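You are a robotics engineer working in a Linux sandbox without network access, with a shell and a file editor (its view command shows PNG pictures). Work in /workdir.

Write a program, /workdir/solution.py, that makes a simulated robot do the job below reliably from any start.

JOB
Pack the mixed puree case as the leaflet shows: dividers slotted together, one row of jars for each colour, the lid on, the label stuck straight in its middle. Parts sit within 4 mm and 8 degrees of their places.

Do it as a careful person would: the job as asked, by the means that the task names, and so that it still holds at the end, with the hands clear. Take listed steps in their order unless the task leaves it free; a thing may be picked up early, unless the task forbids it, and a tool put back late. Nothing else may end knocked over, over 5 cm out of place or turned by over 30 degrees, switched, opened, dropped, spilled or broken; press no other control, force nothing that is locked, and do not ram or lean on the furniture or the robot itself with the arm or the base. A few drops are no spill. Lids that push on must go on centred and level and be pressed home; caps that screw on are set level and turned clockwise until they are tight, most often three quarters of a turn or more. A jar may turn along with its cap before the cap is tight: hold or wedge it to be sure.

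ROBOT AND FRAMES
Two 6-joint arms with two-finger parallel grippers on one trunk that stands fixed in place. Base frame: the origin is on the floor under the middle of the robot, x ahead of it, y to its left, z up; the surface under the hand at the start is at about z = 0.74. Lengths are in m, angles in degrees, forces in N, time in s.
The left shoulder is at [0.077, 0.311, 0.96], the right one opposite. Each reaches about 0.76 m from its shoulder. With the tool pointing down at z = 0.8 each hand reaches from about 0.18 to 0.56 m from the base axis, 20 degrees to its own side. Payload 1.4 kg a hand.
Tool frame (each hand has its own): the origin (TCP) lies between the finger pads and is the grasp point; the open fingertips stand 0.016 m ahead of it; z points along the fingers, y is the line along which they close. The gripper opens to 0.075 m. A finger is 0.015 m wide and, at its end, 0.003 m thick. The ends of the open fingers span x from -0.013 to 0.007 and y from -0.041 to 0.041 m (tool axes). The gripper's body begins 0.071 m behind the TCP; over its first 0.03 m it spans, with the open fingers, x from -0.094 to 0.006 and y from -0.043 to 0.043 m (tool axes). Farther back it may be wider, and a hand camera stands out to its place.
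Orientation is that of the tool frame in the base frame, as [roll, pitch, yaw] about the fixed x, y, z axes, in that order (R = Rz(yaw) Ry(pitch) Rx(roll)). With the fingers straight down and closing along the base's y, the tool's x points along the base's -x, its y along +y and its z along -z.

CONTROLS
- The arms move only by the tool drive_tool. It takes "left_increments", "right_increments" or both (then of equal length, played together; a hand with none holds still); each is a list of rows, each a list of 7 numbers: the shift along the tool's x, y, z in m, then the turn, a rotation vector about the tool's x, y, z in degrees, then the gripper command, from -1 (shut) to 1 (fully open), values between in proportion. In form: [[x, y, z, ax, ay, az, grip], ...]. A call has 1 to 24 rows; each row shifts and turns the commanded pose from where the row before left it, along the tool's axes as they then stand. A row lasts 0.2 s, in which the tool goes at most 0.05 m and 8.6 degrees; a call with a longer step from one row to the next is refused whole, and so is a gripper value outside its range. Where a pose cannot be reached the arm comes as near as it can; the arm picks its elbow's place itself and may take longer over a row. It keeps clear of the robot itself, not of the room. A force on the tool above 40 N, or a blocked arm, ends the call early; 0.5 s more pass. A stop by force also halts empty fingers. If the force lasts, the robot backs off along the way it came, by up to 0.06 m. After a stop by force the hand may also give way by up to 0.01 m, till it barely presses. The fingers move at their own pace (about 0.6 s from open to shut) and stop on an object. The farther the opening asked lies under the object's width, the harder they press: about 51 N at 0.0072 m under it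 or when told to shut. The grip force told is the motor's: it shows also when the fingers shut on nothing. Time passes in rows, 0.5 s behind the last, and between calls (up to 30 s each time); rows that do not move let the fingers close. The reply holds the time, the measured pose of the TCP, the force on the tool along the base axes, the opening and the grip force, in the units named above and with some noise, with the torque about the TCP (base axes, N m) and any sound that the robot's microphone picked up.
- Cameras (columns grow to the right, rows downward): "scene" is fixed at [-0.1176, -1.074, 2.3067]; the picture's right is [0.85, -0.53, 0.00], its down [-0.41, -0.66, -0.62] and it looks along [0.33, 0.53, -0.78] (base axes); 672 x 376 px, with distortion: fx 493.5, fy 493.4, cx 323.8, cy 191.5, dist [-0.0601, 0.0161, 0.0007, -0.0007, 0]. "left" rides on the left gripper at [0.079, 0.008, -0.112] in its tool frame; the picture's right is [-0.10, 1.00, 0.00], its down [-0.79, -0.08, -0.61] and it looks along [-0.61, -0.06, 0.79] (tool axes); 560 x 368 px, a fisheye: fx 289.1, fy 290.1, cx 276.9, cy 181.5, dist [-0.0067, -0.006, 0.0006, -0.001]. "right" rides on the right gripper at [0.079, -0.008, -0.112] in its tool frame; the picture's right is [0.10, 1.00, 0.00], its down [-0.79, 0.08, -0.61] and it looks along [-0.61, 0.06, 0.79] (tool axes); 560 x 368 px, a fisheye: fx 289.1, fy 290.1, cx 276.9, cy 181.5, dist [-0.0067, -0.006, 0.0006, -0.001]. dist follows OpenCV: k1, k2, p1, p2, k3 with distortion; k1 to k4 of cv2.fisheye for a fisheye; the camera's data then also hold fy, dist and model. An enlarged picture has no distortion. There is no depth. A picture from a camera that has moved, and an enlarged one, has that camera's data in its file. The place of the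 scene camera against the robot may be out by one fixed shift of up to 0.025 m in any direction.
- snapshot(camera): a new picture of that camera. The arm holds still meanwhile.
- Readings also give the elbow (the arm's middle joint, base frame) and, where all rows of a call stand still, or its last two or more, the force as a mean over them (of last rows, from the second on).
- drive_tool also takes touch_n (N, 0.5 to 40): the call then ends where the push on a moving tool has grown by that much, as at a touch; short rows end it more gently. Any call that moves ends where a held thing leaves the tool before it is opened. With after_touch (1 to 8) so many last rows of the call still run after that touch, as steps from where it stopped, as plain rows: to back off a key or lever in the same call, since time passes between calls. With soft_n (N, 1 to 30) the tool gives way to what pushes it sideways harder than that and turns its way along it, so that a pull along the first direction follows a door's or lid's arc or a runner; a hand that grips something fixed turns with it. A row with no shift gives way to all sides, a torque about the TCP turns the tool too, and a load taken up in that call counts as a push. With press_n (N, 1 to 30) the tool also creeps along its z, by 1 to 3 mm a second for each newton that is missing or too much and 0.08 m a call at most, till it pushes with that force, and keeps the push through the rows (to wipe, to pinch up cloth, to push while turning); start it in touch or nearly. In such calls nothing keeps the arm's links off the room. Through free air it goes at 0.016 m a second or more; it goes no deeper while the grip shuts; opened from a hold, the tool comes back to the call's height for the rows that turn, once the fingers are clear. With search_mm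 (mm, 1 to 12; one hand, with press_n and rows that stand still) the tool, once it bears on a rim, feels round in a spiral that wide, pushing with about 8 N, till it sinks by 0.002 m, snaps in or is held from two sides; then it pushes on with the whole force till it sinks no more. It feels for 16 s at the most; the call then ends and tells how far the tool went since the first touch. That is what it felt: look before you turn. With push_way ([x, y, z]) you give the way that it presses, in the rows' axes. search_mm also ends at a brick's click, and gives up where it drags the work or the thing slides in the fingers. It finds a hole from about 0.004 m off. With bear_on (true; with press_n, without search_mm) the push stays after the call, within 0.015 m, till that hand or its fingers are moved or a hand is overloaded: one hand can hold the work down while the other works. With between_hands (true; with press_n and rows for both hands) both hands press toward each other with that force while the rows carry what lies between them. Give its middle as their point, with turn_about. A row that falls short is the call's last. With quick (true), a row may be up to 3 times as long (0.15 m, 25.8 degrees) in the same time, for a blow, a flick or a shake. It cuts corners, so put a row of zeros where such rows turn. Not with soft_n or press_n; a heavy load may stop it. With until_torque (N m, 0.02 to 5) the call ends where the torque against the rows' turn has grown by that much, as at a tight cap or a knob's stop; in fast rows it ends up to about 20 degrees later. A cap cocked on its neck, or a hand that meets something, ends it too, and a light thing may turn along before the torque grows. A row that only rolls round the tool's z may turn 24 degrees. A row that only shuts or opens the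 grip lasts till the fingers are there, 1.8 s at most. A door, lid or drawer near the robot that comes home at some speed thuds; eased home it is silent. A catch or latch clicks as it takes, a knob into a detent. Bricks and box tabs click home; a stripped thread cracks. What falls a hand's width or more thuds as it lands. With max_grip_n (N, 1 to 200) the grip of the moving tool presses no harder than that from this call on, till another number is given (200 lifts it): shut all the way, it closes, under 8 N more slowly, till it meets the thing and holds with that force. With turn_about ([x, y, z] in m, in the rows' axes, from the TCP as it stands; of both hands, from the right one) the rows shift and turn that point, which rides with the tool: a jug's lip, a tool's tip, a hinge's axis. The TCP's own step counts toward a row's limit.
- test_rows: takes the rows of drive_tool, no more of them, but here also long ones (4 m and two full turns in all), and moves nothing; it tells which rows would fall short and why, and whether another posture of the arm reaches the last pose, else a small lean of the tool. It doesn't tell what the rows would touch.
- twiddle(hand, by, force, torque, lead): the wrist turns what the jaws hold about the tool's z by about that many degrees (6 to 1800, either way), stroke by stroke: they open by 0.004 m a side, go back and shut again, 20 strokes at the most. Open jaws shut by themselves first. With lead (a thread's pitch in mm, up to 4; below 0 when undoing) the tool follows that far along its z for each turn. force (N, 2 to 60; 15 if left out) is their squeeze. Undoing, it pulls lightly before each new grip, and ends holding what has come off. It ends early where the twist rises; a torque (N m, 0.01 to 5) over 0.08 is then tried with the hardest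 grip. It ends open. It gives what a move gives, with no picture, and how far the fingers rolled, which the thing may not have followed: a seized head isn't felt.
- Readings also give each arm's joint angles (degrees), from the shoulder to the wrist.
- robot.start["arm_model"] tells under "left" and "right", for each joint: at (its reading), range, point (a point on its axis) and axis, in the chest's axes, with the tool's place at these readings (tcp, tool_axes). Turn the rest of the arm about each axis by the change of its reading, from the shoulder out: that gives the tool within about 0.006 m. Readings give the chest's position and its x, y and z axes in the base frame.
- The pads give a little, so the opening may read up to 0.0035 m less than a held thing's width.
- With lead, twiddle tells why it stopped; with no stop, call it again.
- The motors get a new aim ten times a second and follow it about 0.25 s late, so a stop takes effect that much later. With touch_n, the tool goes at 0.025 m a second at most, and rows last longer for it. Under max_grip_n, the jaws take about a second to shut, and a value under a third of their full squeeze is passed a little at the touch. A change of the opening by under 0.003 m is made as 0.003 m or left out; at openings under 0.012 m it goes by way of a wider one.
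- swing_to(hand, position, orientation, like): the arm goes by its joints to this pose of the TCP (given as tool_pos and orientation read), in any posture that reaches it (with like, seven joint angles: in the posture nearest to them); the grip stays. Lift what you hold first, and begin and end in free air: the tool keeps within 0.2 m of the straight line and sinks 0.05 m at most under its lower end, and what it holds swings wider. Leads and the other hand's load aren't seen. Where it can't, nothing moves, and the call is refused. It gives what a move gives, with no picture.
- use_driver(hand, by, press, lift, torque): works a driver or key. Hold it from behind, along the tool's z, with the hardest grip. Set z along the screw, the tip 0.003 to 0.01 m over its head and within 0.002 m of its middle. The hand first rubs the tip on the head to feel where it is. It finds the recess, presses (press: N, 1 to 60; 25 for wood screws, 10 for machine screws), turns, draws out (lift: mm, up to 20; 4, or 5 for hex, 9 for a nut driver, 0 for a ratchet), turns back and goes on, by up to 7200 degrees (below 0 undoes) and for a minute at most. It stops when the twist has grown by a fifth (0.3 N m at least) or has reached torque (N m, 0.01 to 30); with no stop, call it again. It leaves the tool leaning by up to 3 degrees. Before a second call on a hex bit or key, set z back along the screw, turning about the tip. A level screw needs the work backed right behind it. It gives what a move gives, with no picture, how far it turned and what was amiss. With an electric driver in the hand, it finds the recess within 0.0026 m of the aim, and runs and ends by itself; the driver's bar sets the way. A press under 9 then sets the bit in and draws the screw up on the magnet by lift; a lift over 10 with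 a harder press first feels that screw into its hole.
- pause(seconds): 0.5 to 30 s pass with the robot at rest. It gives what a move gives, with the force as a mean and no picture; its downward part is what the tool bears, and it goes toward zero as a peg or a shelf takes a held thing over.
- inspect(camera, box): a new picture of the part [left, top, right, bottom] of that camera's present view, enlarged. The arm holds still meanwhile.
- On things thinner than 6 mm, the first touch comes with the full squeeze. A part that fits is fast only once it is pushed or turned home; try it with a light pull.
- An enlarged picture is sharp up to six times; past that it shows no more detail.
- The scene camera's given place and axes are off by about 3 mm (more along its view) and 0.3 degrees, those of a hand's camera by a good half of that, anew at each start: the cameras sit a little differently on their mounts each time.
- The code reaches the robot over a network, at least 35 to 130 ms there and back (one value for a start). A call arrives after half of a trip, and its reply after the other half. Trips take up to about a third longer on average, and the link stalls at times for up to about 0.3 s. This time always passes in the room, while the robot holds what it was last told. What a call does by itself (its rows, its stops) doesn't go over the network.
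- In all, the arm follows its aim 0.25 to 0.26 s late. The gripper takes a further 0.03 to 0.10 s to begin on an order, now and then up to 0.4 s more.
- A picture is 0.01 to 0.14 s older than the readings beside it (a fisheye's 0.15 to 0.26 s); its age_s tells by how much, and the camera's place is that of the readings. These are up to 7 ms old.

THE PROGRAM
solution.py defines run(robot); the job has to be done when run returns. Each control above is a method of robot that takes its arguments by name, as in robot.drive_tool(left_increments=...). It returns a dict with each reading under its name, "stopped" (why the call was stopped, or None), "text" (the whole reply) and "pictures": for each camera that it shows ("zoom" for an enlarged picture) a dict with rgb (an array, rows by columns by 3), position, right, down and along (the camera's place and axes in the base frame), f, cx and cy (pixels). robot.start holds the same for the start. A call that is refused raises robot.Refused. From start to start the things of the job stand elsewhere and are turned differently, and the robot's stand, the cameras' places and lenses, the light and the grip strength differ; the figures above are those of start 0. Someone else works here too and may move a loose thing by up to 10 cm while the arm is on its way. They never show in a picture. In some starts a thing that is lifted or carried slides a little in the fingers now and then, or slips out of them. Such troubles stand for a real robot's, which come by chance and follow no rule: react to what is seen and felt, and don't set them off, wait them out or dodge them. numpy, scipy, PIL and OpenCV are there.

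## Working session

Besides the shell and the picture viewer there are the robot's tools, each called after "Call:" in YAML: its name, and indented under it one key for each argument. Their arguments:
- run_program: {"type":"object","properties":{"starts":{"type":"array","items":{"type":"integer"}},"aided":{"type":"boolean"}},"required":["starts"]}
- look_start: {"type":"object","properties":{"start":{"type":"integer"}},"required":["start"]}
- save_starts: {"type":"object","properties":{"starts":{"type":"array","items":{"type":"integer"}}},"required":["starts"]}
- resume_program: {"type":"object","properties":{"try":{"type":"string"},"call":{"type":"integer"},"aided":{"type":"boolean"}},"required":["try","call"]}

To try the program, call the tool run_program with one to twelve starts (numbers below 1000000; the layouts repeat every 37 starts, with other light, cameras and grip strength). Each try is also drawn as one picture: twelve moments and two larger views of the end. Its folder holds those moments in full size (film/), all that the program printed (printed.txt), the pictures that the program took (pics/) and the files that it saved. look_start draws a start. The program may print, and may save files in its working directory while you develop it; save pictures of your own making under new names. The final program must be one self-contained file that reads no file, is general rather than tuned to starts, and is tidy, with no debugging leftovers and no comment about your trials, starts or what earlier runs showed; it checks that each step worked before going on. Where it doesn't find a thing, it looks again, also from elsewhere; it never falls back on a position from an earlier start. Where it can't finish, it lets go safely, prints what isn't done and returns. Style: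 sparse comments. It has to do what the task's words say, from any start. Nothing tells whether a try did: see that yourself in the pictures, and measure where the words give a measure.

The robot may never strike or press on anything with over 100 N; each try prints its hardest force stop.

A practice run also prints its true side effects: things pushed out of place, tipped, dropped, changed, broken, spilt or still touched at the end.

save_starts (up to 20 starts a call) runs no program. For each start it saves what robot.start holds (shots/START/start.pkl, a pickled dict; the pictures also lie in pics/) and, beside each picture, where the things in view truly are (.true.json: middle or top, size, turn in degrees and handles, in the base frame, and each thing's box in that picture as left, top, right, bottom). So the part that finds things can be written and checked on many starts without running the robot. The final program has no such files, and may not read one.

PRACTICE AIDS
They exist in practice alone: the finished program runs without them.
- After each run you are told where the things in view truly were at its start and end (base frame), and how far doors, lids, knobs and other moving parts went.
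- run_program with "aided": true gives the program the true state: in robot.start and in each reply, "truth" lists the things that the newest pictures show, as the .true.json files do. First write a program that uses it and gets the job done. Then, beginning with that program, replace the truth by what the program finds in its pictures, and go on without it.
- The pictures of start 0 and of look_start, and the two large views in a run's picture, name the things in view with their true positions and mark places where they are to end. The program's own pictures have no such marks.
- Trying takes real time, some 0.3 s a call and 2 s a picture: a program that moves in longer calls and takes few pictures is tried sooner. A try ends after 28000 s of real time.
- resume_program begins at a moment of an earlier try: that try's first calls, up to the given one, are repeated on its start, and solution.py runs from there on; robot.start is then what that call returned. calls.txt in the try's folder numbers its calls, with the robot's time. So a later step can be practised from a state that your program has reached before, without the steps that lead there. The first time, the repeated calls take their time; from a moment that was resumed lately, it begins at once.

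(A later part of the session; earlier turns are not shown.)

```bash
cd /workdir; cat src/kin.py src/view.py src/track.py src/shot.py src/world.py
```

```text
import re
import time
from copy import copy
from functools import lru_cache
from itertools import product
from math import acos, atan2, cos, hypot, sin

import numpy as np
import cv2
from scipy.optimize import linear_sum_assignment
from scipy.spatial import ConvexHull
from scipy.spatial.distance import cdist
from scipy.spatial.transform import Rotation as Rot

SIDE = {'left': 1, 'right': -1}
LO = np.radians([-148, -88, 2, -88, 2, -118])
HI = np.radians([148, 118, 175, 88, 178, 118])
FOLDED = np.radians(155)
FLIP = np.diag([-1., 1, -1])


def rx(a):
    c, s = cos(a), sin(a)
    return np.array([[1, 0, 0], [0, c, -s], [0, s, c]])


def ry(a):
    c, s = cos(a), sin(a)
    return np.array([[c, 0, s], [0, 1, 0], [-s, 0, c]])


def rz(a):
    c, s = cos(a), sin(a)
    return np.array([[c, -s, 0], [s, c, 0], [0, 0, 1]])


def pose(p=(0, 0, 0), R=None):
    T = np.eye(4)
    T[:3, 3] = p
    if R is not None:
        T[:3, :3] = R
    return T


def inv(T):
    return pose(-T[:3, :3].T @ T[:3, 3], T[:3, :3].T)


def apply(T, P):
    return np.asarray(P, float) @ T[:3, :3].T + T[:3, 3]


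def rotvec(R):
    return Rot.from_matrix(R).as_rotvec()


def rotmat(v):
    return cv2.Rodrigues(np.asarray(v, float))[0]


def wrap(a, period=2 * np.pi):
    return (a + period / 2) % period - period / 2


def aim(heading, tilt=0.):
    """Tool axes with level jaws, the fingers leaning from straight down toward the heading."""
    return rz(heading) @ ry(-tilt) @ FLIP


def pinch(heading, dip, roll):
    """Tool axes with one finger above the other, pointing along the heading and down by the dip."""
    return aim(heading, np.pi / 2 - dip) @ rz(roll)


def chain(hand, q):
    """Joint origins, joint axes and the tool's pose."""
    R0 = rz(q[0])
    base = np.array([.06, .3 * SIDE[hand], .96])
    shoulder = base + R0 @ [.02, 0, 0]
    elbow = shoulder + R0 @ ry(q[1]) @ [0, 0, .264]
    wrist = elbow + R0 @ ry(q[1] + q[2] - np.pi / 2) @ [.245, 0, .06]
    R4 = R0 @ ry(q[1] + q[2] + q[3] - np.pi)
    cross = wrist + R4 @ [0, 0, -.074]
    R5 = R4 @ rx(q[4] - np.pi / 2)
    R = R5 @ rz(q[5]) @ FLIP
    origins = np.array([base, shoulder, elbow, wrist, cross, cross])
    axes = np.array([R0[:, 2], R0[:, 1], R0[:, 1], R0[:, 1], R4[:, 0], R5[:, 2]])
    return origins, axes, pose(cross + R @ [.044, 0, .1663], R)


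def fk(hand, q):
    return chain(hand, q)[2]


def ik(hand, T, offset=0.):
    """Joint angles with the elbow up, and the room left to the nearest limit (below 0: out of reach)."""
    (xx, yx, zx, px), (xy, yy, zy, py), (xz, _, zz, pz), _ = T.tolist()
    x, y, z = px - .044 * xx - .1663 * zx - .06, py - .044 * xy - .1663 * zy - .3 * SIDE[hand], pz - .044 * xz - .1663 * zz - .96
    yaw = atan2(y, x)
    c, s = cos(yaw), sin(yaw)
    pitch = atan2(-c * zx - s * zy, -zz)
    swing = acos(max(-1, min(1, s * zx - c * zy)))
    roll = atan2(s * xx - c * xy, c * yy - s * yx)
    r, h = hypot(x, y) - .02 + .074 * sin(pitch), z + .074 * cos(pitch)
    a, b, d = .264, hypot(.245, .06), hypot(r, h)
    bend = acos(max(-1, min(1, (d * d - a * a - b * b) / (2 * a * b))))
    q1 = atan2(r, h) - atan2(b * sin(bend), a + b * cos(bend))
    q2 = bend + atan2(.06, .245)
    q = np.array([yaw, q1, q2, pitch + np.pi - q1 - q2, swing, roll]) - offset
    return q, min(*(q - LO).tolist(), *(HI - q).tolist(), FOLDED - q[2], (bend - .35) / 2 + 10 * min(a + b - d, 0))


class View:
    """A picture with its lens; points are given in the camera's frame."""

    def __init__(self, pic):
        self.raw = np.asarray(pic['rgb'])
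        self.h, self.w = self.raw.shape[:2]
        self.f = np.array([pic['f'], pic.get('fy', pic['f'])], float)
        self.c = np.array([pic['cx'], pic['cy']], float)
        self.model = pic.get('model')
        self.k = np.asarray(pic.get('dist', [0] * 5), float)
        u, _, vt = np.linalg.svd(np.c_[pic['right'], pic['down'], pic['along']])
        self.told = pose(pic['position'], u @ vt)

    def project(self, P):
        P = np.asarray(P, float)
        k = self.k
        if self.model == 'fisheye':
            r = np.hypot(P[..., 0], P[..., 1]) + 1e-12
            t = np.minimum(np.arctan2(r, P[..., 2]), 1.7)
            t2 = t * t
            xy = P[..., :2] * (t * (1 + t2 * (k[0] + t2 * (k[1] + t2 * (k[2] + t2 * k[3])))) / r)[..., None]
        else:
            xy = P[..., :2] / np.maximum(P[..., 2:], 1e-3)
            if self.model == 'radial':
                x, y = xy[..., 0], xy[..., 1]
                r2 = np.minimum(x * x + y * y, 2)
                g = 1 + r2 * (k[0] + r2 * (k[1] + r2 * k[4]))
                xy = np.stack([x * g + 2 * k[2] * x * y + k[3] * (r2 + 2 * x * x),
                               y * g + 2 * k[3] * x * y + k[2] * (r2 + 2 * y * y)], -1)
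        return xy * self.f + self.c

    def rays(self, uv):
        want = (np.asarray(uv, float) - self.c) / self.f
        xy = want.copy()
        for _ in range(6):
            if self.model == 'fisheye':
                t = np.linalg.norm(xy, axis=-1, keepdims=True) + 1e-12
                d = np.concatenate([xy * np.sin(t) / t, np.cos(t)], -1)
            else:
                d = np.concatenate([xy, np.ones_like(xy[..., :1])], -1)
            xy = xy + want - (self.project(d) - self.c) / self.f
        return d / np.linalg.norm(d, axis=-1, keepdims=True)


def sample(img, uv):
    uv = np.asarray(uv, np.float32)
    flat = uv.reshape(-1, 2)
    pad = -len(flat) % 512
    flat = np.concatenate([flat, np.zeros((pad, 2), np.float32)]).reshape(-1, 512, 2)
    out = cv2.remap(img, flat, None, cv2.INTER_LINEAR, borderMode=cv2.BORDER_REPLICATE)
    out = out.reshape(-1, *img.shape[2:])
    return out[:len(out) - pad].reshape(*uv.shape[:-1], *img.shape[2:])


def edge(a, b, side, channel=0, width=0., step=.005):
    """Samples on a line: point, tangent, the way to the brighter side, channel, ridge width."""
    a, b = np.asarray(a, float), np.asarray(b, float)
    n = max(2, int(np.linalg.norm(b - a) / step))
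    P = a + (b - a) * ((np.arange(n) + .5) / n)[:, None]
    rest = np.r_[(b - a) / np.linalg.norm(b - a), side, channel, width]
    return np.c_[P, np.tile(rest, (n, 1))]


def nudge(T, d):
    """Shift and turn a pose in its own frame."""
    return T @ pose(d[:3], rotmat(d[3:]))


def profiles(view, T, E, maps, free, reach):
    """Edge strength across each visible sample, and how a change of pose moves the sample."""
    P = E[:, :3]
    uv = view.project(apply(T, P))
    along = view.project(apply(T, P + 1e-4 * E[:, 3:6])) - uv
    across = view.project(apply(T, P + 1e-4 * E[:, 6:9])) - uv
    along /= np.linalg.norm(along, axis=1, keepdims=True) + 1e-12
    normal = np.c_[-along[:, 1], along[:, 0]]
    scale = (normal * across).sum(1)
    normal *= np.where(scale < 0, -1, 1)[:, None]
    seen = (uv > 2).all(1) & (uv < [view.w - 3, view.h - 3]).all(1) & (sample(free, uv) > .99)
    seen &= apply(T, P)[:, 2] > .01
    E, P, uv, along, normal, scale = E[seen], P[seen], uv[seen], along[seen], normal[seen], abs(scale[seen])
    if len(E) < 4:
        return None
    offs = np.arange(-reach, reach + .1, .5)
    grid = uv[:, None] + offs[None, :, None] * normal[:, None]
    half = np.maximum(E[:, 10] * scale * 5e3, np.where(E[:, 10] > 0, .9, 0))[:, None, None] * normal[:, None]
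    score = np.zeros(grid.shape[:2])
    for c, img in enumerate(maps):
        m = E[:, 9] == c
        if not m.any():
            continue
        n, t = normal[m, None], 1.5 * along[m, None]

        def rise(g):
            return sum(sample(img, g + n + k * t) - sample(img, g - n + k * t) for k in (-1, 0, 1)) / 3
        up, down = rise(grid[m] - half[m]), -rise(grid[m] + half[m])
        ridge = np.sqrt(np.maximum(up, 0) * np.maximum(down, 0))
        score[m] = np.where(E[m, 10:] > 0, ridge, up)
    score *= sample(free, grid) > .99
    J = np.stack([((view.project(apply(nudge(T, d), P)) - uv) * normal).sum(1) for d in np.eye(6) * 1e-5], 1) / 1e-5
    return np.maximum(score, 0), J, seen


def track(view, T, E, maps, free, cov, strong=.25, noise=1., slack=1.):
    """Fit a model's pose in the camera to the picture's edges, given its likely pose and spread."""
    rng = np.random.default_rng(0)
    L = np.linalg.cholesky(cov + 1e-12 * np.eye(6))
    got = profiles(view, T, E, maps, free, 1)
    if got is None:
        return None
    spread = np.percentile(np.linalg.norm(got[1] @ L, axis=1), 80)
    reach = int(np.clip(3 * spread, 4, 40))
    z = np.zeros(6)
    if reach > 4:
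        score, J, _ = profiles(view, T, E, maps, free, reach)
        score = np.minimum(score / strong, 1.5).astype(np.float32)
        pick = slice(None, None, max(1, len(J) // 120))
        score, A = score[pick], 2 * (J @ L)[pick]
        Z = rng.normal(size=(2500, 6)) * 1.3
        for blur in (reach / 8, reach / 12, reach / 18, 1., .7, .5):
            blur = max(blur, .5)
            soft = cv2.dilate(score, np.ones((1, 2 * int(blur * 1.5) + 1), np.uint8))
            soft = np.pad(cv2.GaussianBlur(soft, (0, 1), 2 * blur), ((0, 0), (1, 1)))
            at = np.clip(np.rint(Z @ A.T).astype(int) + 2 * reach + 1, 0, 4 * reach + 2)
            value = soft[np.arange(len(A)), at].mean(1) - .004 * (Z ** 2).sum(1)
            best = Z[np.argsort(-value)[:50]]
            z = best[0]
            stir = np.linalg.cholesky(np.linalg.inv(A.T @ A / len(A) / (2 * blur) ** 2 * 6 + 4 * np.eye(6)))
            Z = np.r_[best, best[rng.integers(50, size=1500)] + rng.normal(size=(1500, 6)) @ stir.T]
    d = L @ z
    for reach, tol in ((4, 1.5), (3, 1.), (2, .7), (2, .7)):
        got = profiles(view, nudge(T, d), E, maps, free, reach + 1)
        if got is None:
            return None
        score, J, seen = got
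        offs = np.arange(-reach - 1, reach + 1.1, .5)
        k = np.argmax((score * np.exp(-.5 * (offs / (1.5 * reach)) ** 2))[:, 1:-1], 1) + 1
        i = np.arange(len(k))
        for _ in range(2):
            k = np.clip(k + (score[i, k + 1] > score[i, k]) - 1 * (score[i, k - 1] > score[i, k]), 1, len(offs) - 2)
        a, b, c = score[i, k - 1], score[i, k], score[i, k + 1]
        miss = offs[k] + np.clip(.25 * (a - c) / np.minimum(a - 2 * b + c, -1e-9), -.5, .5)
        clear = np.clip(b / strong * 2 - .6, 0, 1) * (b >= np.maximum(a, c))
        A, z0 = J @ L, np.linalg.solve(L, d)
        dz = np.zeros(6)
        for _ in range(5):
            w = clear / (1 + ((miss - A @ dz) / tol / slack) ** 2) ** 2 / noise ** 2
            H = A.T @ (w[:, None] * A) + np.eye(6)
            dz = np.linalg.solve(H, A.T @ (w * miss) - z0)
        d = L @ (z0 + dz)
    miss = miss - A @ dz
    good = np.zeros(len(E), bool)
    good[seen] = (clear > .5) & (abs(miss) < slack)
    info = J.T @ (w[:, None] * J)
    return {'T': nudge(T, d), 'info': info, 'pull': np.linalg.solve(info + 1e-3 * np.eye(6), J.T @ (w * miss)),
            'cov': L @ np.linalg.inv(H) @ L.T, 'good': good, 'seen': seen, 'shift': d, 'miss': miss,
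            'share': good.sum() / seen.sum(), 'count': int(good.sum()), 'odd': np.linalg.norm(z0 + dz)}


def finger_outline(half):
    """Corners of one finger (tool axes) at half an opening."""
    return np.array([[x, half + y, z] for z, back, thick in FINGER for x, y in ((.006, 0), (.006, thick), (back, 0), (back, thick * .6))])


FINGER = [(.016, -.008, .003), (.005, -.016, .005), (-.005, -.022, .0075), (-.015, -.028, .0105),
          (-.03, -.037, .0165), (-.045, -.055, .022), (-.062, -.09, .025)]
OUTLINE_SHIFT = [.0001, -.0004, -.0025]


class Shot(View):
    """A hand camera's picture with colour maps, and the part of it that the hand leaves free."""

    def __init__(self, pic, arm):
        super().__init__(pic)
        self.hand, self.arm, self.link = arm.hand, arm, arm.link()
        self.free = np.ones((self.h, self.w), np.float32)
        for side in (1, -1):
            self.hide(apply(inv(self.mount), finger_outline(arm.opening / 2) * [1, side, 1]), 5)
        self.hide(apply(inv(self.mount), [[x, y, z] for x in (-.094, .006) for y in np.linspace(-.05, .05, 7)
                                          for z in (-.064, -.11)]), 5)
        if self.model == 'fisheye':
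            u, v = np.meshgrid(np.arange(self.w) - self.c[0], np.arange(self.h) - self.c[1])
            self.free[np.hypot(u, v) > 1.02 * self.f[0]] = 0
        rgb = cv2.GaussianBlur(self.raw.astype(np.float32), (0, 0), .6)
        px = rgb[::3, ::3][self.free[::3, ::3] > 0]
        grey = np.full(3, 110, np.float32)
        for limit in (.3, .15):
            n = px / grey
            plain = (np.ptp(n, axis=1) < limit * n.max(1)) & (px.mean(1) > 45) & (px.max(1) < 235)
            if plain.sum() > 50:
                tint = np.median(px[plain] / px[plain].mean(1, keepdims=True), axis=0)
                grey = 110 * tint
        self.rgb = rgb / grey
        self.hide_arm(arm.partner)
        log = np.log(self.rgb + .08)
        self.rg, self.gb = log[..., 0] - log[..., 1], log[..., 1] - log[..., 2]
        self.blue = np.ascontiguousarray(self.rgb[..., 2])
        self.looks = {}

    @property
    def mount(self):
        return self.arm.mount

    def hide(self, P, margin):
        hull = cv2.convexHull(np.clip(self.project(P), -2000, 2000).astype(np.int32))
        cv2.fillPoly(self.free, [hull], 0)
        cv2.polylines(self.free, [hull], True, 0, 2 * margin)

    def hide_arm(self, arm):
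        balls = np.r_[carry(arm.tool(), hand_balls(arm.hand, round(arm.opening * 1000))), arm_balls(arm.hand, arm.link())]
        P = apply(inv(self.camera()), balls[:, :3])
        sizes = self.f[0] * (balls[:, 3] + .004) / np.linalg.norm(P, axis=1)
        for (u, v), size in zip(self.project(P[P[:, 2] > .02]), sizes[P[:, 2] > .02]):
            cv2.circle(self.free, (int(u), int(v)), int(size), 0, -1)

    def camera(self):
        return true_tool(self.hand, self.link, self.arm.err) @ self.mount

    def in_sight(self, Q):
        uv = self.project(Q)
        inside = (Q[..., 2] > .01) & (uv > 0).all(-1) & (uv < [self.w - 1, self.h - 1]).all(-1)
        return uv, inside & (sample(self.free, uv) > .99)

    def at(self, img, P):
        """A map's values at points in the room, and whether each is in sight."""
        uv, seen = self.in_sight(apply(inv(self.camera()), P))
        return sample(img, uv), seen

    def colour(self, name):
        """How much each pixel has a named look, from 0 to 1."""
        if name not in self.looks:
            rg, gb = self.rg, self.gb
            margin = {'purple': lambda: np.minimum(-gb - .2, rg - .08),
                      'green': lambda: np.minimum(gb - .22, -rg - .2),
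                      'orange': lambda: np.minimum(rg - .44, gb - .25),
                      'brown': lambda: np.minimum(np.minimum(rg - .08, .46 - rg), gb - .2),
                      'teal': lambda: np.minimum(-rg - .13, .2 - abs(gb)),
                      'tinted': lambda: np.hypot(rg, gb) - .27,
                      'white': lambda: np.log(self.rgb.min(2) + .08) / 16,
                      'line': lambda: cv2.morphologyEx(self.blue, cv2.MORPH_TOPHAT, np.ones((9, 9))) / 4 - .07}[name]()
            self.looks[name] = np.clip(.5 + margin / .12, 0, 1)
        return self.looks[name]


def true_mount(shots):
    """The camera's pose on the hand, from the outline of the open fingers in some pictures."""
    E = []
    for s in (1, -1):
        for (z0, b0, t0), (z1, b1, t1) in zip(FINGER[:4], FINGER[1:]):
            E.append(edge([.006, s * (.0375 + t0), z0], [.006, s * (.0375 + t1), z1], [0, s, 0], step=.002))
            E.append(edge([b0, s * .0375, z0], [b1, s * .0375, z1], [0, -s, 0], step=.002))
    E = np.concatenate(E)
    E[:, :3] += OUTLINE_SHIFT
    grey = np.median([shot.rgb.mean(2) for shot in shots], 0)
    fit = track(shots[0], inv(shots[0].mount), E, [grey], np.ones_like(grey), np.diag([3, 3, 3, 3, 3, 3]) ** 2 * 1e-6, .15, slack=1.5)
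    LOG('mount', shots[0].hand, fit)
    return inv(fit['T']) if fit and fit['share'] > .7 else shots[0].mount


def slide(before, after, T, P, maps):
    """How a held thing at T (tool axes) has slid between the pads, from its points P in two pictures."""
    def values(shot, blur, moves):
        uv = shot.project(np.array([apply(inv(shot.mount) @ move(*m) @ T, P) for m in moves]))
        v = np.hstack([sample(cv2.GaussianBlur(m, (0, 0), blur) - cv2.GaussianBlur(m, (0, 0), 3 * blur), uv) for m in maps(shot)])
        v = np.tanh(v / .08)
        return v / (np.linalg.norm(v, axis=1, keepdims=True) + 1e-6)

    def move(down, across, turn):
        return pose([-.004, 0, .008], ry(turn)) @ pose([.004, 0, -.008] - down * T[:3, 2] + across * np.cross([0, 1, 0], T[:3, 2]))
    P = P[before.in_sight(apply(inv(before.mount) @ T, P))[1]]
    best, grid = np.array([.002, 0, 0]), np.mgrid[-5:8, -1:2, -10:11].reshape(3, -1).T * [.001, .0006, .03]
    for blur, span in ((1.3, 1), (.8, .2)):
        moves = np.r_[[[0, 0, 0]], best + span * grid]
        match = values(after, blur, moves) @ values(before, blur, moves[:1])[0]
        best = moves[np.argmax(match - .015 * np.hypot(1, np.linalg.norm(moves / [.003, .0005, .04], axis=1)))]
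    LOG('slide', best * [1e3, 1e3, 57.3], match[0], match.max())
    if match.max() < .35:
        return None
    return move(*best) @ T if match.max() > match[0] + .04 else T


def seen_from(T, spread):
    """The spread of a pose T in its own axes, given that of the frame which carries it."""
    R, p = T[:3, :3].T, T[:3, 3]
    A = np.block([[R, -R @ np.cross(np.eye(3), p)], [np.zeros((3, 3)), R]])
    return A @ spread @ A.T


class Calibration:
    """One filter over both arms' hidden errors and the places of the things they look at."""
    JITTER = np.diag([.0004] * 3 + [.0012] * 3) ** 2

    def __init__(self, arms):
        self.arms = arms
        self.slots = {'left': 0, 'right': 18}
        spread = [.01] * 3 + [.012, .025, .008] + [.008, .015, .015, .045, .025, .01] + [.003] * 3 + [.005, .005, .04]
        self.x = np.zeros(36)
        self.P = np.diag(spread * 2) ** 2
        for hand in arms:
            for p in ([.35, .1, .85], [.35, .5, .85], [.5, .3, .85]):
                q = ik(hand, pose(np.multiply(p, [1, SIDE[hand], 1]), aim(0, .2)))[0]
                H = self.slopes(lambda x: true_tool(hand, q, self.errors(hand, x)), self.own(hand))[:3]
                self.P -= self.P @ H.T @ np.linalg.solve(H @ self.P @ H.T + np.eye(3) * .012 ** 2, H @ self.P)

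    def own(self, hand):
        return list(range(self.slots[hand], self.slots[hand] + 18))

    def errors(self, hand, x):
        return x[self.slots[hand]:self.slots[hand] + 18]

    def slopes(self, f, which, x=None):
        x = self.x if x is None else x
        T, H = f(x), np.zeros((6, len(x)))
        for i in which:
            y = x.copy()
            y[i] += 1e-5
            M = inv(T) @ f(y)
            H[:, i] = np.r_[M[:3, 3], M[2, 1], M[0, 2], M[1, 0]] / 1e-5
        return H

    def put(self, name, T, spread=.02, turn=.1, height=0.):
        """Start anew on where a thing stands."""
        if name not in self.slots:
            self.slots[name] = len(self.x)
            self.x = np.r_[self.x, np.zeros(4)]
            self.P = np.pad(self.P, (0, 4))
        i = self.slots[name]
        self.x[i:i + 4] = *T[:3, 3], np.arctan2(T[1, 0], T[0, 0])
        self.P[i:i + 4] = self.P[:, i:i + 4] = 0
        self.P[i:i + 4, i:i + 4] = np.diag([spread, spread, height + 1e-5, turn]) ** 2

    def loosen(self, name, spread=.002, turn=.015):
        i = self.slots[name]
        self.P[i:i + 4, i:i + 4] += np.diag([spread, spread, 0, turn]) ** 2

    def place(self, name, x=None):
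        x = self.x if x is None else x
        i = self.slots[name]
        return pose(x[i:i + 3], rz(x[i + 3]))

    def relative(self, shot, name):
        def f(x):
            return inv(true_tool(shot.hand, shot.link, self.errors(shot.hand, x)) @ shot.mount) @ self.place(name, x)
        return f, self.own(shot.hand) + list(range(self.slots[name], self.slots[name] + 4))

    def expect(self, shot, name):
        f, which = self.relative(shot, name)
        H, T = self.slopes(f, which), f(self.x)
        return T, H @ self.P @ H.T + seen_from(T, self.JITTER)

    def learn(self, shot, name, fit):
        f, which = self.relative(shot, name)
        seen = fit['T']
        noise = np.linalg.inv(fit['info'] + 1e-3 * np.eye(6)) + seen_from(seen, self.JITTER)
        x = self.x.copy()
        for _ in range(3):
            H = self.slopes(f, which, x)
            gain = self.P @ H.T @ np.linalg.inv(H @ self.P @ H.T + noise)
            x = self.x + gain @ (difference(f(x), seen) + fit['pull'] + H @ (x - self.x))
        self.x = x
        self.P = self.P - gain @ H @ self.P
        self.P = (self.P + self.P.T) / 2
        own = self.own(shot.hand)
        self.P[own, own] += np.array([5e-5] * 3 + [1.5e-4] * 9 + [5e-5] * 3 + [1.5e-4] * 3) ** 2
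        for hand, arm in self.arms.items():
            arm.correct(self.errors(hand, x))
```

```bash
cd /workdir; cat src/find.py src/models.py src/room.py src/strips.py
```

```text
TABLE = .74
CELL = .003


def floor_grid(z, box):
    x, y = np.meshgrid(np.arange(box[0], box[1], CELL), np.arange(box[2], box[3], CELL), indexing='ij')
    return np.stack([x, y, np.full_like(x, z)], -1)


def peaks(score, count, apart):
    score = score.copy()
    for _ in range(count):
        i, j = np.unravel_index(np.argmax(score), score.shape)
        yield i, j, score[i, j]
        cv2.circle(score, (int(j), int(i)), int(apart / CELL), -9, -1)


def search(shot, z, pattern, yaws, near=None):
    """Likely places of a flat pattern: (look, weight, rectangles as x0, x1, y0, y1) at height z."""
    P = floor_grid(z, (.1, .95, -.8, .7))
    maps = {}
    for look, _, _ in pattern:
        value, seen = shot.at(shot.colour(look), P)
        maps[look] = ((2 * value - 1) * seen).astype(np.float32)
    n = int(max(np.hypot(*np.abs(np.reshape(r, (2, 2))).max(1)) for _, _, rects in pattern for r in rects) / CELL) + 1
    u, v = np.mgrid[-n:n + 1, -n:n + 1] * CELL
    scores = []
    for yaw in yaws:
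        x, y = u * np.cos(yaw) + v * np.sin(yaw), v * np.cos(yaw) - u * np.sin(yaw)
        kernels = dict.fromkeys(maps, 0)
        for look, weight, rects in pattern:
            inside = np.any([(x >= r[0]) & (x <= r[1]) & (y >= r[2]) & (y <= r[3]) for r in rects], 0)
            kernels[look] = kernels[look] + weight * inside / inside.sum()
        scores.append(sum(cv2.filter2D(maps[k], -1, kernels[k].astype(np.float32), borderType=cv2.BORDER_CONSTANT)
                          for k in maps))
    scores = np.array(scores) / sum(abs(weight) for _, weight, _ in pattern)
    if near is not None:
        scores *= np.linalg.norm(P[..., :2] - near, axis=-1) < .14
    return [(score, pose([*P[i, j, :2], TABLE], rz(yaws[np.argmax(scores[:, i, j])])))
            for i, j, score in peaks(scores.max(0), 5, .025)]


def mirrored(*rects):
    return [r for x0, x1, y0, y1 in rects for r in ((x0, x1, y0, y1), (-x1, -x0, -y1, -y0))]


CASE_PATTERN = [('tinted', 1, [(-.1, .1, -.07, .07)]),
                ('tinted', 1, mirrored((-.105, .105, .068, .079), (.095, .107, -.078, .078))),
                ('tinted', -1.5, mirrored((-.12, .12, .087, .1), (.116, .13, -.09, .09))),
                ('line', 1.5, mirrored((-.11, .11, .083, .089), (.113, .12, -.085, .085)))]
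LID_PATTERN = [('brown', 1, [(-.12, .12, -.06, .06)]), ('teal', 2, mirrored((-.12, .12, .07, .09))),
               ('teal', -.5, mirrored((.13, .15, -.09, .09))), ('brown', -.7, mirrored((.13, .15, -.06, .06)))]
RACK = [(-.06, .115), (-.03, .115), (0, .0825), (.03, .0825), (.06, .0825)]
LABEL_PATTERN = [('white', 1, [(-.035, .035, -.035, .035)]),
                 ('white', -1, mirrored((-.045, .045, .042, .052), (.042, .049, -.045, .045)))]


def block(x0, x1, y0, y1, z0, z1):
    return np.array([[x0 + x1, y0 + y1, z0 + z1], [x1 - x0, y1 - y0, z1 - z0]]) / 2


def mix(shot, weights):
    return shot.rgb @ np.float32(weights)


class Thing:
    """A thing's edges for the cameras and its solids for the hands, in its own frame."""
    z, strong, noise, enough, weight = TABLE, .25, 1., 30, 0.
    lift, likely, near, share, least, odd, slack = 0., .3, 1., .7, .6, 5., 1.

    def maps(self, shot):
        return [shot.blue]


class Case(Thing):
    name, pattern, level, yaws = 'case', CASE_PATTERN, .815, range(0, 180, 5)
    A, B, H, FLOOR, PITCH = .1125, .084, .075, .004, .057
    OUTER, likely, least, odd = (.1205, .088), .22, .68, 3.3
    solids = [block(-.1205, .1205, -.088, .088, 0, FLOOR), block(-.1205, .1205, B, .088, 0, H),
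              block(-.1205, .1205, -.088, -B, 0, H), block(A, .1205, -.088, .088, 0, H), block(-.1205, -A, -.088, .088, 0, H)]

    def edges(self, eye):
        a, b, h = self.A, self.B, self.H
        E = [edge([-a + .004, s * b, h], [a - .004, s * b, h], [0, s, 0]) for s in (1, -1)]
        E += [edge([s * a, y0, h], [s * a, y1, h], [s, 0, 0]) for s in (1, -1)
              for y0, y1 in ((-b + .003, -.035), (-.021, .021), (.035, b - .003))]
        return np.concatenate(E)


class Strip(Thing):
    """The origin is the middle of the top edge."""
    enough, weight, width = 12, .01, .0023

    def __init__(self, index):
        self.index, self.long = index, index < 2
        self.name = f'{"long" if self.long else "short"} strip {index + 1 - 2 * (not self.long)}'
        self.a, self.h = (.115, .048) if self.long else (.0825, .05)
        self.in_rack = pose([0, RACK[index][0], .008 + self.h])
        self.solids = [block(-self.a, self.a, -.0015, .0015, -self.h, 0)]

    def top(self):
        cuts = [-.111, -.064, -.05, -.007, .007, .05, .064, .111] if self.long else [-.079, .079]
        return np.concatenate([edge([x0, 0, 0], [x1, 0, 0], [0, 1, 0], 0, .003) for x0, x1 in zip(cuts[::2], cuts[1::2])])

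    def held(self, first, shot, T):
        """The strip's pose in the hand: flat between the pads, its side measured on its top edge."""
        across = np.array([0, np.sign(T[1, 1]), 0])
        along = T[:3, 0] * [1, 0, 1] / np.hypot(T[0, 0], T[2, 0])
        T = inv(shot.mount) @ pose(T[:3, 3] * [1, 0, 1], np.c_[along, across, np.cross(along, across)])
        fit = track(shot, T, self.top(), [shot.blue], shot.free, np.diag([.3, 1, .3, 1, 1, 5]) ** 2 * 1e-6)
        LOG('held', self.name, fit)
        return shot.mount @ fit['T'] if fit and fit['share'] > .6 else None

    def shows_top(self, shot, T, spread):
        """Whether the picture has the top edge where pose T has it, within about a spread of heights."""
        cov = np.diag([.001, .0007, spread, .002, spread / self.a, .005]) ** 2
        fit = track(shot, inv(shot.camera()) @ T, self.top(), [shot.blue], shot.free, cov)
        LOG('top', self.name, fit)
        return bool(fit) and fit['share'] > .5 and fit['count'] >= 10 and fit['odd'] < 3.2

    def ends(self, eye, depth):
        E = []
        for s in (1, -1):
            y = np.sign(eye[1]) * (.0015 if s * eye[0] < self.a else -.0015)
            E.append(edge([s * self.a, y, -.004], [s * self.a, y, -depth], [-s, 0, 0], 1, step=.003))
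        return np.concatenate(E)

    def edges(self, eye):
        return np.r_[self.top(), self.ends(eye, .03)]

    def maps(self, shot):
        return [shot.blue, 1.5 * mix(shot, [1, 0, -1])]


def moved(E, T):
    return np.c_[apply(T, E[:, :3]), E[:, 3:6] @ T[:3, :3].T, E[:, 6:9] @ T[:3, :3].T, E[:, 9:]]


class Rack(Thing):
    name, level, yaws = 'rack', .797, range(-140, -40, 3)
    solids = [block(-.078, .078, -.078, .078, 0, .008), block(-.058, .058, -.073, .073, 0, .026)]
    GROUND, enough, share, maps = (.125, .09), 15, .86, Strip.maps

    def __init__(self, strips):
        self.strips = list(strips)

    @property
    def pattern(self):
        lines = [RACK[strip.index] for strip in self.strips]
        return [('line', 2, [(-a, a, y - .002, y + .002) for y, a in lines]),
                ('line', -1, [(-.08, .08, y + .008, y + .022) for y, _ in RACK[:4]]),
                ('brown', .5, [(-.075, .075, lines[0][0] - .01, lines[-1][0] + .01)]),
                ('line', -.7, [(x, x + .024, y - .003, y + .003) for y, a in lines for x in (a + .006, -a - .03)])]

    def edges(self, eye):
        return np.concatenate([moved(s.edges(apply(inv(s.in_rack), eye)), s.in_rack) for s in self.strips])


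class Jar(Thing):
    PROFILE = [(.068, 0), (.068, .021), (.0665, .022), (.055, .022), (.046, .0255), (.004, .0255), (0, .022), (0, 0)]
    ROUND = np.array([rz(t)[:, 0] for t in np.linspace(0, 2 * np.pi, 48, endpoint=False)])
    HUES = {'purple': (.6, -1), 'green': (-1, .4), 'orange': (1, .1)}
    strong, noise, slack, enough, weight, width = .15, 1.5, 1.5, 16, .17, .044
    solids = [block(-.02, .02, -.02, .02, 0, .068)]

    def __init__(self, colour, index):
        self.colour, self.name = colour, f'{colour} jar {index + 1}'

    def edges(self, eye):
        out, round_ = self.ROUND, self.ROUND @ rz(np.pi / 2).T
        E = [np.c_[r * out + [0, 0, z], round_, -out, np.zeros((48, 2))] for z, r in self.PROFILE[1:-1]]
        for z0, z1, r in ((.056, .066, .022), (.006, .036, .0255)):
            for s in (1, -1):
                a = np.arctan2(eye[1], eye[0]) + s * np.arccos(min(1, r / np.hypot(*eye[:2])))
                n = np.array([np.cos(a), np.sin(a), 0])
                E.append(edge(r * n + [0, 0, z0], r * n + [0, 0, z1], -n, step=.003))
        E = np.concatenate(E)
        ray = [0, 0, .04] - eye
        across = np.linalg.svd(ray[None])[2][1:]
        flat = (E[:, :3] - eye) @ across.T / ((E[:, :3] - eye) @ ray)[:, None] * (ray @ ray)
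        hull = ConvexHull(flat).equations
        gap = flat @ hull[:, :2].T + hull[:, 2]
        normal = hull[np.argmax(gap, 1), :2] @ across
        tangent = E[:, 3:6] @ across.T @ across
        along = abs((normal * tangent).sum(1)) < .25 * np.linalg.norm(tangent, axis=1)
        E[:, 6:9] = -normal
        cap = np.c_[.0213 * out + [0, 0, .0677], round_, -out, np.ones(48), np.zeros(48)]
        opaque = abs(E[:, 2] - .046) > .008
        return np.r_[E[(gap.max(1) > -.00008) & along & opaque], cap[out @ -ray > .4 * np.hypot(*ray[:2])]]

    def maps(self, shot):
        a, b = self.HUES[self.colour]
        return [np.clip(a * shot.rg + b * shot.gb, 0, 1.1), np.log(shot.rgb.mean(2) + .08)]

    def held(self, first, shot, T):
        """The jar's pose in the hand, from how its print and cap have moved since the first picture."""
        eye = apply(inv(T), shot.mount[:3, 3])
        z = np.arange(.005, .068, .0013)
        line = [*zip(np.interp(z, *np.transpose(self.PROFILE[-2:0:-1])), z), *[(r, .068) for r in np.arange(-.024, -.017, .0013)]]
        turns = np.arctan2(eye[1], eye[0]) + np.linspace(-.8, .8, 18)
        return slide(first, shot, T, np.array([rz(t) @ [r, 0, z] for t in turns for r, z in line]), self.maps)

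    def shows_cap(self, shot, T):
        """Whether the picture has the cap of this colour where pose T has it; None if that's hidden."""
        out = self.ROUND
        hue, seen = shot.at(shot.colour(self.colour), apply(T, .012 * out + [0, 0, .068]))
        if seen.mean() < .6:
            return None
        E = np.c_[.0213 * out + [0, 0, .0677], out @ rz(np.pi / 2).T, -out, np.ones(48), np.zeros(48)]
        spread = np.diag([2, 2, 1.5, 1, 1, 1]) ** 2 * 1e-6
        fit = track(shot, inv(shot.camera()) @ T, E, self.maps(shot), shot.free, spread, .12, 1.5, 1.2)
        LOG('cap', self.name, fit, hue.mean(), seen.mean())
        return bool(fit) and fit['count'] >= 13 and fit['odd'] < 4 and hue[seen].mean() > .7


class Lid(Thing):
    """The origin is the middle of the top face."""
    name, pattern, level, yaws = 'lid', LID_PATTERN, .7965, range(0, 180, 5)
    A, B, BAND, H, WALL = .125, .0927, .0705, .028, .003
    GROUND, z, lift, strong, weight, width = (.135, .103), .7965, .001, .1, .05, .028
    solids = [block(-A, A, -B, B, -H, 0)]

    def edges(self, eye):
        a, b, c, h = self.A, self.B, self.BAND, self.H
        E = []
        for s in (1, -1):
            E += [edge([-a + .004, s * y, 0], [a - .004, s * y, 0], [0, side, 0], step=.007) for y, side in ((c, -s), (b, s))]
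            E += [edge([s * a, t * (c + .003), 0], [s * a, t * (b - .003), 0], [s, 0, 0]) for t in (1, -1)]
            if s * eye[1] > b + .04:
                E.append(edge([-a + .004, s * b, -h], [a - .004, s * b, -h], [0, 0, 1], step=.01))
            if s * eye[0] > a + .04:
                E.append(edge([s * a, -b + .004, -h], [s * a, b - .004, -h], [0, 0, 1], step=.01))
            elif s * eye[0] < a - .01:
                E.append(edge([s * a, -c + .004, 0], [s * a, c - .004, 0], [-s, 0, 0]))
        return np.concatenate(E)

    def maps(self, shot):
        return [mix(shot, [1, -1, 0])]


class Label(Thing):
    """The origin is the label's middle; y points to the top of its text."""
    name, pattern, level, yaws = 'label', LABEL_PATTERN, .815, range(-126, -50, 6)
    A, B, GROUND = .038, .038, (.065, .1)
    z, lift, strong, noise, near, share = .815, .002, .4, 2., .28, .8
    solids, width = [block(-A, A, -B, B, -.001, 0)], 0

    def __init__(self, part=-B):
        self.part = part
        self.enough = .45 * len(self.edges(None))

    def edges(self, eye):
        """The outline of the part beyond y = self.part."""
        a, b = self.A, self.B
        E = [edge([-a + .002, s * b, 0], [a - .002, s * b, 0], [0, -s, 0], step=.003) for s in (1, -1) if s * b >= self.part]
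        return np.concatenate(E + [edge([s * a, self.part + .002, 0], [s * a, b - .002, 0], [-s, 0, 0], step=.003) for s in (1, -1)])


DISPENSER = block(-.052, .052, -.012, .085, -.075, -.001)


def fit_thing(shot, thing, T, cov, room=None):
    """Track a thing from its likely pose in the camera; None where the picture doesn't bear it out."""
    E = thing.edges(inv(T)[:3, 3])
    if room:
        E = E[~room.hides(shot.camera()[:3, 3], apply(shot.camera() @ T, E[:, :3]))]
    fit = len(E) >= thing.enough and track(shot, T, E, thing.maps(shot), shot.free, cov, thing.strong, thing.noise, thing.slack)
    return fit if fit and fit['count'] >= thing.enough else None


def find_jars(shots, colour, count=6):
    """Places where the pictures agree on a cap of that colour, with the share of agreement."""
    top = floor_grid(TABLE + .068, (.1, .85, -.62, .6))
    r = np.hypot(*np.mgrid[-11:12, -11:12]) * CELL
    disc, ring = [(m / m.sum()).astype(np.float32) for m in (r < .0185, (r > .026) & (r < .032))]
    total, weight, views = 0, 1e-6, 0
    for shot in shots:
        cap, seen = shot.at(shot.colour(colour), top)
        eye = shot.camera()[:3, 3]
        slant = (eye[2] - top[..., 2]) / np.linalg.norm(top - eye, axis=-1)
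        w = (cv2.filter2D(seen.astype(np.float32), -1, disc) > .97) * (slant > .42) * slant ** 2
        body, below = shot.at(shot.colour('tinted'), top - [0, 0, .045])
        score = cv2.filter2D(cap, -1, disc) - .3 * cv2.filter2D(cap * seen, -1, ring) - .5 * (1 - body) * below
        total, weight, views = total + w * score, weight + w, views + (w > 0)
    score = (total / (weight + .05)).astype(np.float32)
    return [(v, top[i, j, :2], views[i, j]) for i, j, v in peaks(score, count, .045)]


@lru_cache(None)
def hand_balls(hand, millimetres):
    """Spheres (x, y, z, radius) that cover the hand at an opening, in the tool's frame."""
    levels, backs, thicks = np.array(FINGER[::-1]).T
    balls = []
    for z in (.016, .012, .007, .002, -.003, -.009, -.016, -.024, -.033, -.043, -.053, -.063):
        back, thick = np.interp(z, levels, backs), np.interp(z, levels, thicks)
        for s in np.linspace(0, 1, 3 + int(-back / .012)):
            balls += [[.006 + s * (back - .006), side * (millimetres / 2000 + y), z, 0]
                      for side in (1, -1) for y in (0, thick * (1 - .4 * s))]
    balls += [[x, y, z, .008] for x in np.linspace(-.086, -.002, 7) for y in np.linspace(-.038, .038, 7) for z in (-.077, -.095)]
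    balls += [[x, .008 * SIDE[hand], z, r] for x, z, r in ((.079, -.112, .02), (.088, -.124, .022), (.06, -.13, .018),
                                                          (.04, -.135, .018), (.02, -.135, .018))]
    return np.array(balls + [[-.044, 0, -.125, .04], [-.044, 0, -.166, .04]])


def outline_balls(solids):
    """Points on the edges of some blocks."""
    points = []
    for centre, half in solids:
        for axis in range(3):
            line = np.linspace(-1, 1, int(half[axis] / .006) + 2)
            points += [centre + half * np.roll([s, u, v], axis) for s in line for u in (1, -1) for v in (1, -1)]
    return np.c_[points, np.zeros(len(points))]


def carry(T, balls):
    return np.c_[apply(T, balls[:, :3]), balls[:, 3]]


def thinned(balls):
    return balls[(np.arange(len(balls)) % 4 == 0) | (balls[:, 3] > .01)]


def arm_balls(hand, q):
    """Spheres that cover the upper arm, the forearm and the wrist's motors."""
    (_, shoulder, elbow, wrist, cross, _), axes, _ = chain(hand, q)
    along = rz(q[0]) @ ry(q[1] + q[2] - np.pi / 2)[:, 0]
    limbs = [np.linspace(shoulder, elbow, 5)[1:], np.linspace(wrist - .2 * along, wrist + .015 * along, 6)]
    motors = [cross + .035 * axes[4], cross + .07 * axes[4], (wrist + cross) / 2 + .045 * axes[4]]
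    return np.r_[np.c_[np.concatenate(limbs), [.044] * 10], np.c_[motors, [.035] * 3]]


def ball_gap(A, B):
    return (cdist(A[:, :3], B[:, :3]) - A[:, 3:] - B[:, 3]).min()


def shoulder_gap(hand, balls):
    return (np.hypot(balls[:, 0] - .06, balls[:, 1] - .3 * SIDE[hand]) - balls[:, 3]).min() - .09


class Room:
    """What stands around a hand: blocks, jars and the other arm."""

    def __init__(self, blocks, jars, balls):
        self.turns = np.array([T[:3, :3] for T, _ in blocks])
        self.centres = np.array([apply(T, solid[0]) for T, solid in blocks])
        self.halves = np.array([solid[1] for _, solid in blocks])
        self.jars, self.balls = np.reshape(jars, (-1, 3)), np.reshape(balls, (-1, 4))

    def distances(self, P):
        """From each point to the nearest block or jar."""
        d = abs((P - self.centres[:, None]) @ self.turns) - self.halves[:, None]
        near = (np.linalg.norm(np.maximum(d, 0), axis=2) + np.minimum(d.max(2), 0)).min(0)
        low = P[:, 2] < .9
        d = P[low] - self.jars[:, None]
        for radius, height in ((.0255, .052), (.022, .068)) if d.size else ():
            out, up = np.hypot(d[..., 0], d[..., 1]) - radius, d[..., 2] - height
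            d_jars = np.hypot(np.maximum(out, 0), np.maximum(up, 0)) + np.minimum(np.maximum(out, up), 0)
            near[low] = np.minimum(near[low], d_jars.min(0))
        return near

    def gap(self, balls, floor=TABLE):
        gap = (np.minimum(self.distances(balls[:, :3]), balls[:, 2] - floor) - balls[:, 3]).min()
        return min(gap, ball_gap(thinned(balls), self.balls) - .018) if len(self.balls) else gap

    def hides(self, eye, P):
        """Which points lie behind a block or a jar."""
        rays = (eye - P) / np.linalg.norm(eye - P, axis=1, keepdims=True)
        Q = P + np.arange(.008, .16, .006)[:, None, None] * rays
        return (self.distances(Q.reshape(-1, 3)) < .002).reshape(-1, len(P)).any(0)

    def shows(self, eye, P):
        """Whether the other arm leaves the view of a point open."""
        ray = np.c_[np.linspace(eye, P, 12)[:-2], np.linspace(.01, .025, 10)]
        return not len(self.balls) or ball_gap(ray, self.balls[self.balls[:, 3] > 0]) > 0


SIDEWAYS = (0, .0025, -.0025, .005, -.005)


class Dividers(Bench):
    """Takes the strips from their rack and slots them into the case."""

    def seat(self, strip):
        c = self.case
        if strip.long:
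            return pose([0, (strip.index - .5) * c.PITCH, c.FLOOR + strip.h])
        return pose([(strip.index - 3) * c.PITCH, 0, c.FLOOR + strip.h], rz(np.pi / 2))

    def strip_seats(self, strip, G):
        """The strip's poses in the case that a hand at G on it can reach, the best first."""
        arm, C = self.right, self.where(self.case)
        seats = [T for T in (self.seat(strip), self.seat(strip) @ HALF_TURN) if self.reaches(arm, C @ T @ G, .09)
                 and self.fits(arm, self.room(arm, [strip], True), C @ T @ G, .012, .003)]
        return sorted(seats, key=lambda T: -arm.solve(raised(C @ T @ G, .05))[1])

    def plan_strip(self, strip):
        """The hand's poses on a strip that also reach its place, the best first."""
        arm, start = self.right, self.where(strip)
        room = self.room(arm, [strip], alone=True)
        options = [(abs(tilt - 13) / 15 + back / .04, tilt, back) for tilt in range(0, 51, 5)
                   for back in ((.016, .0285, .04, .075) if strip.long else (.005, .057))]
        for (rise, margin), (_, tilt, back) in product(((.085, .06), (.045, .01)), sorted(options)):
            G = pose([-back, 0, -.017], aim(0, D(tilt))) @ inv(TIP)
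            if not self.strip_seats(strip, G):
                continue
            grips = [F @ G for F in (pose(), HALF_TURN)
                     if self.reaches(arm, start @ F @ G, rise, margin) and self.fits(arm, room, start @ F @ G, .02, .003)]
            if grips:
                return sorted(grips, key=lambda G: -arm.solve(start @ G)[1])
        return []

    def fetch_strip(self, strip):
        arm = self.right
        arm.fingers(.075)
        self.confirm(arm, self.rack, self.look(arm, self.where(strip)[:3, 3], .2, 0, 28))
        grips = self.plan_strip(strip)
        if not grips:
            raise Trouble(f'the place of the {strip.name} is out of reach')
        G = grips[0]
        arm.fingers(.02)
        self.travel(arm, raised(self.where(strip) @ G, .04))
        if not self.check(self.picture(arm), self.rack, .35):
            raise Trouble('the rack is not where it was')
        T = self.where(strip) @ G
        arm.line(T, .008)
        arm.settle(T, .0012)
        if not .001 < arm.fingers(0, 50, 4) < .005:
            arm.fingers(.02)
            raise Trouble(f'the fingers missed the {strip.name}')
        self.take(arm, strip)
        self.rack.strips.remove(strip)
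        rise = .075 if self.reaches(arm, T, .08, .01) else .04
        arm.came = [raised(T, .04), T, raised(T, rise)]
        arm.line(raised(arm.tool(), rise), .012)

    def slot_strip(self, strip):
        """Dip the near end in, move it to its wall, then level the strip and lower it."""
        arm, rim = self.right, self.case.H - self.case.FLOOR
        seat = max((self.seat(strip) @ F for F in (pose(), HALF_TURN)),
                   key=lambda T: arm.solve(raised(self.where(self.case) @ T @ inv(arm.in_hand), .05))[1])
        near = np.sign(arm.in_hand[0, 0])
        corner = pose([near * strip.a, 0, -strip.h])

        def goal(height, side=0., out=.0005, lean=0.):
            T = self.where(self.case) @ seat @ corner @ pose([near * out, side, height], ry(near * lean))
            return T @ inv(corner) @ inv(arm.in_hand)

        def dipped(height, side=0., out=-.0015):
            return goal(height, side, out, .014 / (2 * strip.a))
        self.travel(arm, dipped(rim + .016))
        self.line_up(arm)
        point = apply(arm.in_hand, corner[:3, 3])
        side = self.feel_down(arm, dipped, (rim + .008, rim - .002, rim - .005), point, SIDEWAYS, .003)
        arm.through([dipped(rim - .007, side, .0025), goal(rim - .011, side, .002)], .003)
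        self.feel_down(arm, goal, (rim - .012, .01, 0), arm.in_hand[:3, 3], SIDEWAYS)
        self.let_go(arm, .014)
        self.packed[strip] = seat
        self.cal.loosen('case')
        arm.line(raised(arm.tool(), .07), .012)

    def seated(self, strip):
        """Whether the strip is seen standing in its grooves; it is pressed down if not."""
        arm = self.right
        arm.fingers(.075)
        for turn in (0, 40, -40):
            shot = self.look(arm, self.where(self.case)[:3, 3] + [0, 0, .06], .22, turn, 25)
            self.confirm(arm, self.case, shot)
            T = self.where(self.case) @ self.seat(strip)
            if strip.shows_top(shot, T, .0015):
                return True
            if strip.shows_top(shot, raised(T, .008), .006):
                self.press(apply(T, [[x * strip.a, 0, 0] for x in (-.4, .4)]), .003)
        return False

    def find_strip(self, strip):
        """A strip that has left the fingers stands in its rack again, or in its grooves."""
        shot = self.look(self.right, self.where(self.rack)[:3, 3] + [0, 0, .05], .2, 0, 28)
        if strip.shows_top(shot, self.where(self.rack) @ strip.in_rack, .002):
            self.rack.strips.insert(0, strip)
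        elif self.seated(strip):
            self.packed[strip] = self.seat(strip)
        else:
            raise Trouble(f'the {strip.name} is neither in its rack nor in its place')

    def pack_strip(self):
        strip = next(s for s in self.strips if s not in self.packed)
        if strip in self.rack.strips:
            self.fetch_strip(strip)
        if not self.right.held:
            return self.find_strip(strip)
        self.slot_strip(strip)
        if not self.seated(strip):
            del self.packed[strip]
            raise Trouble(f'the {strip.name} is not seen in its place')
```

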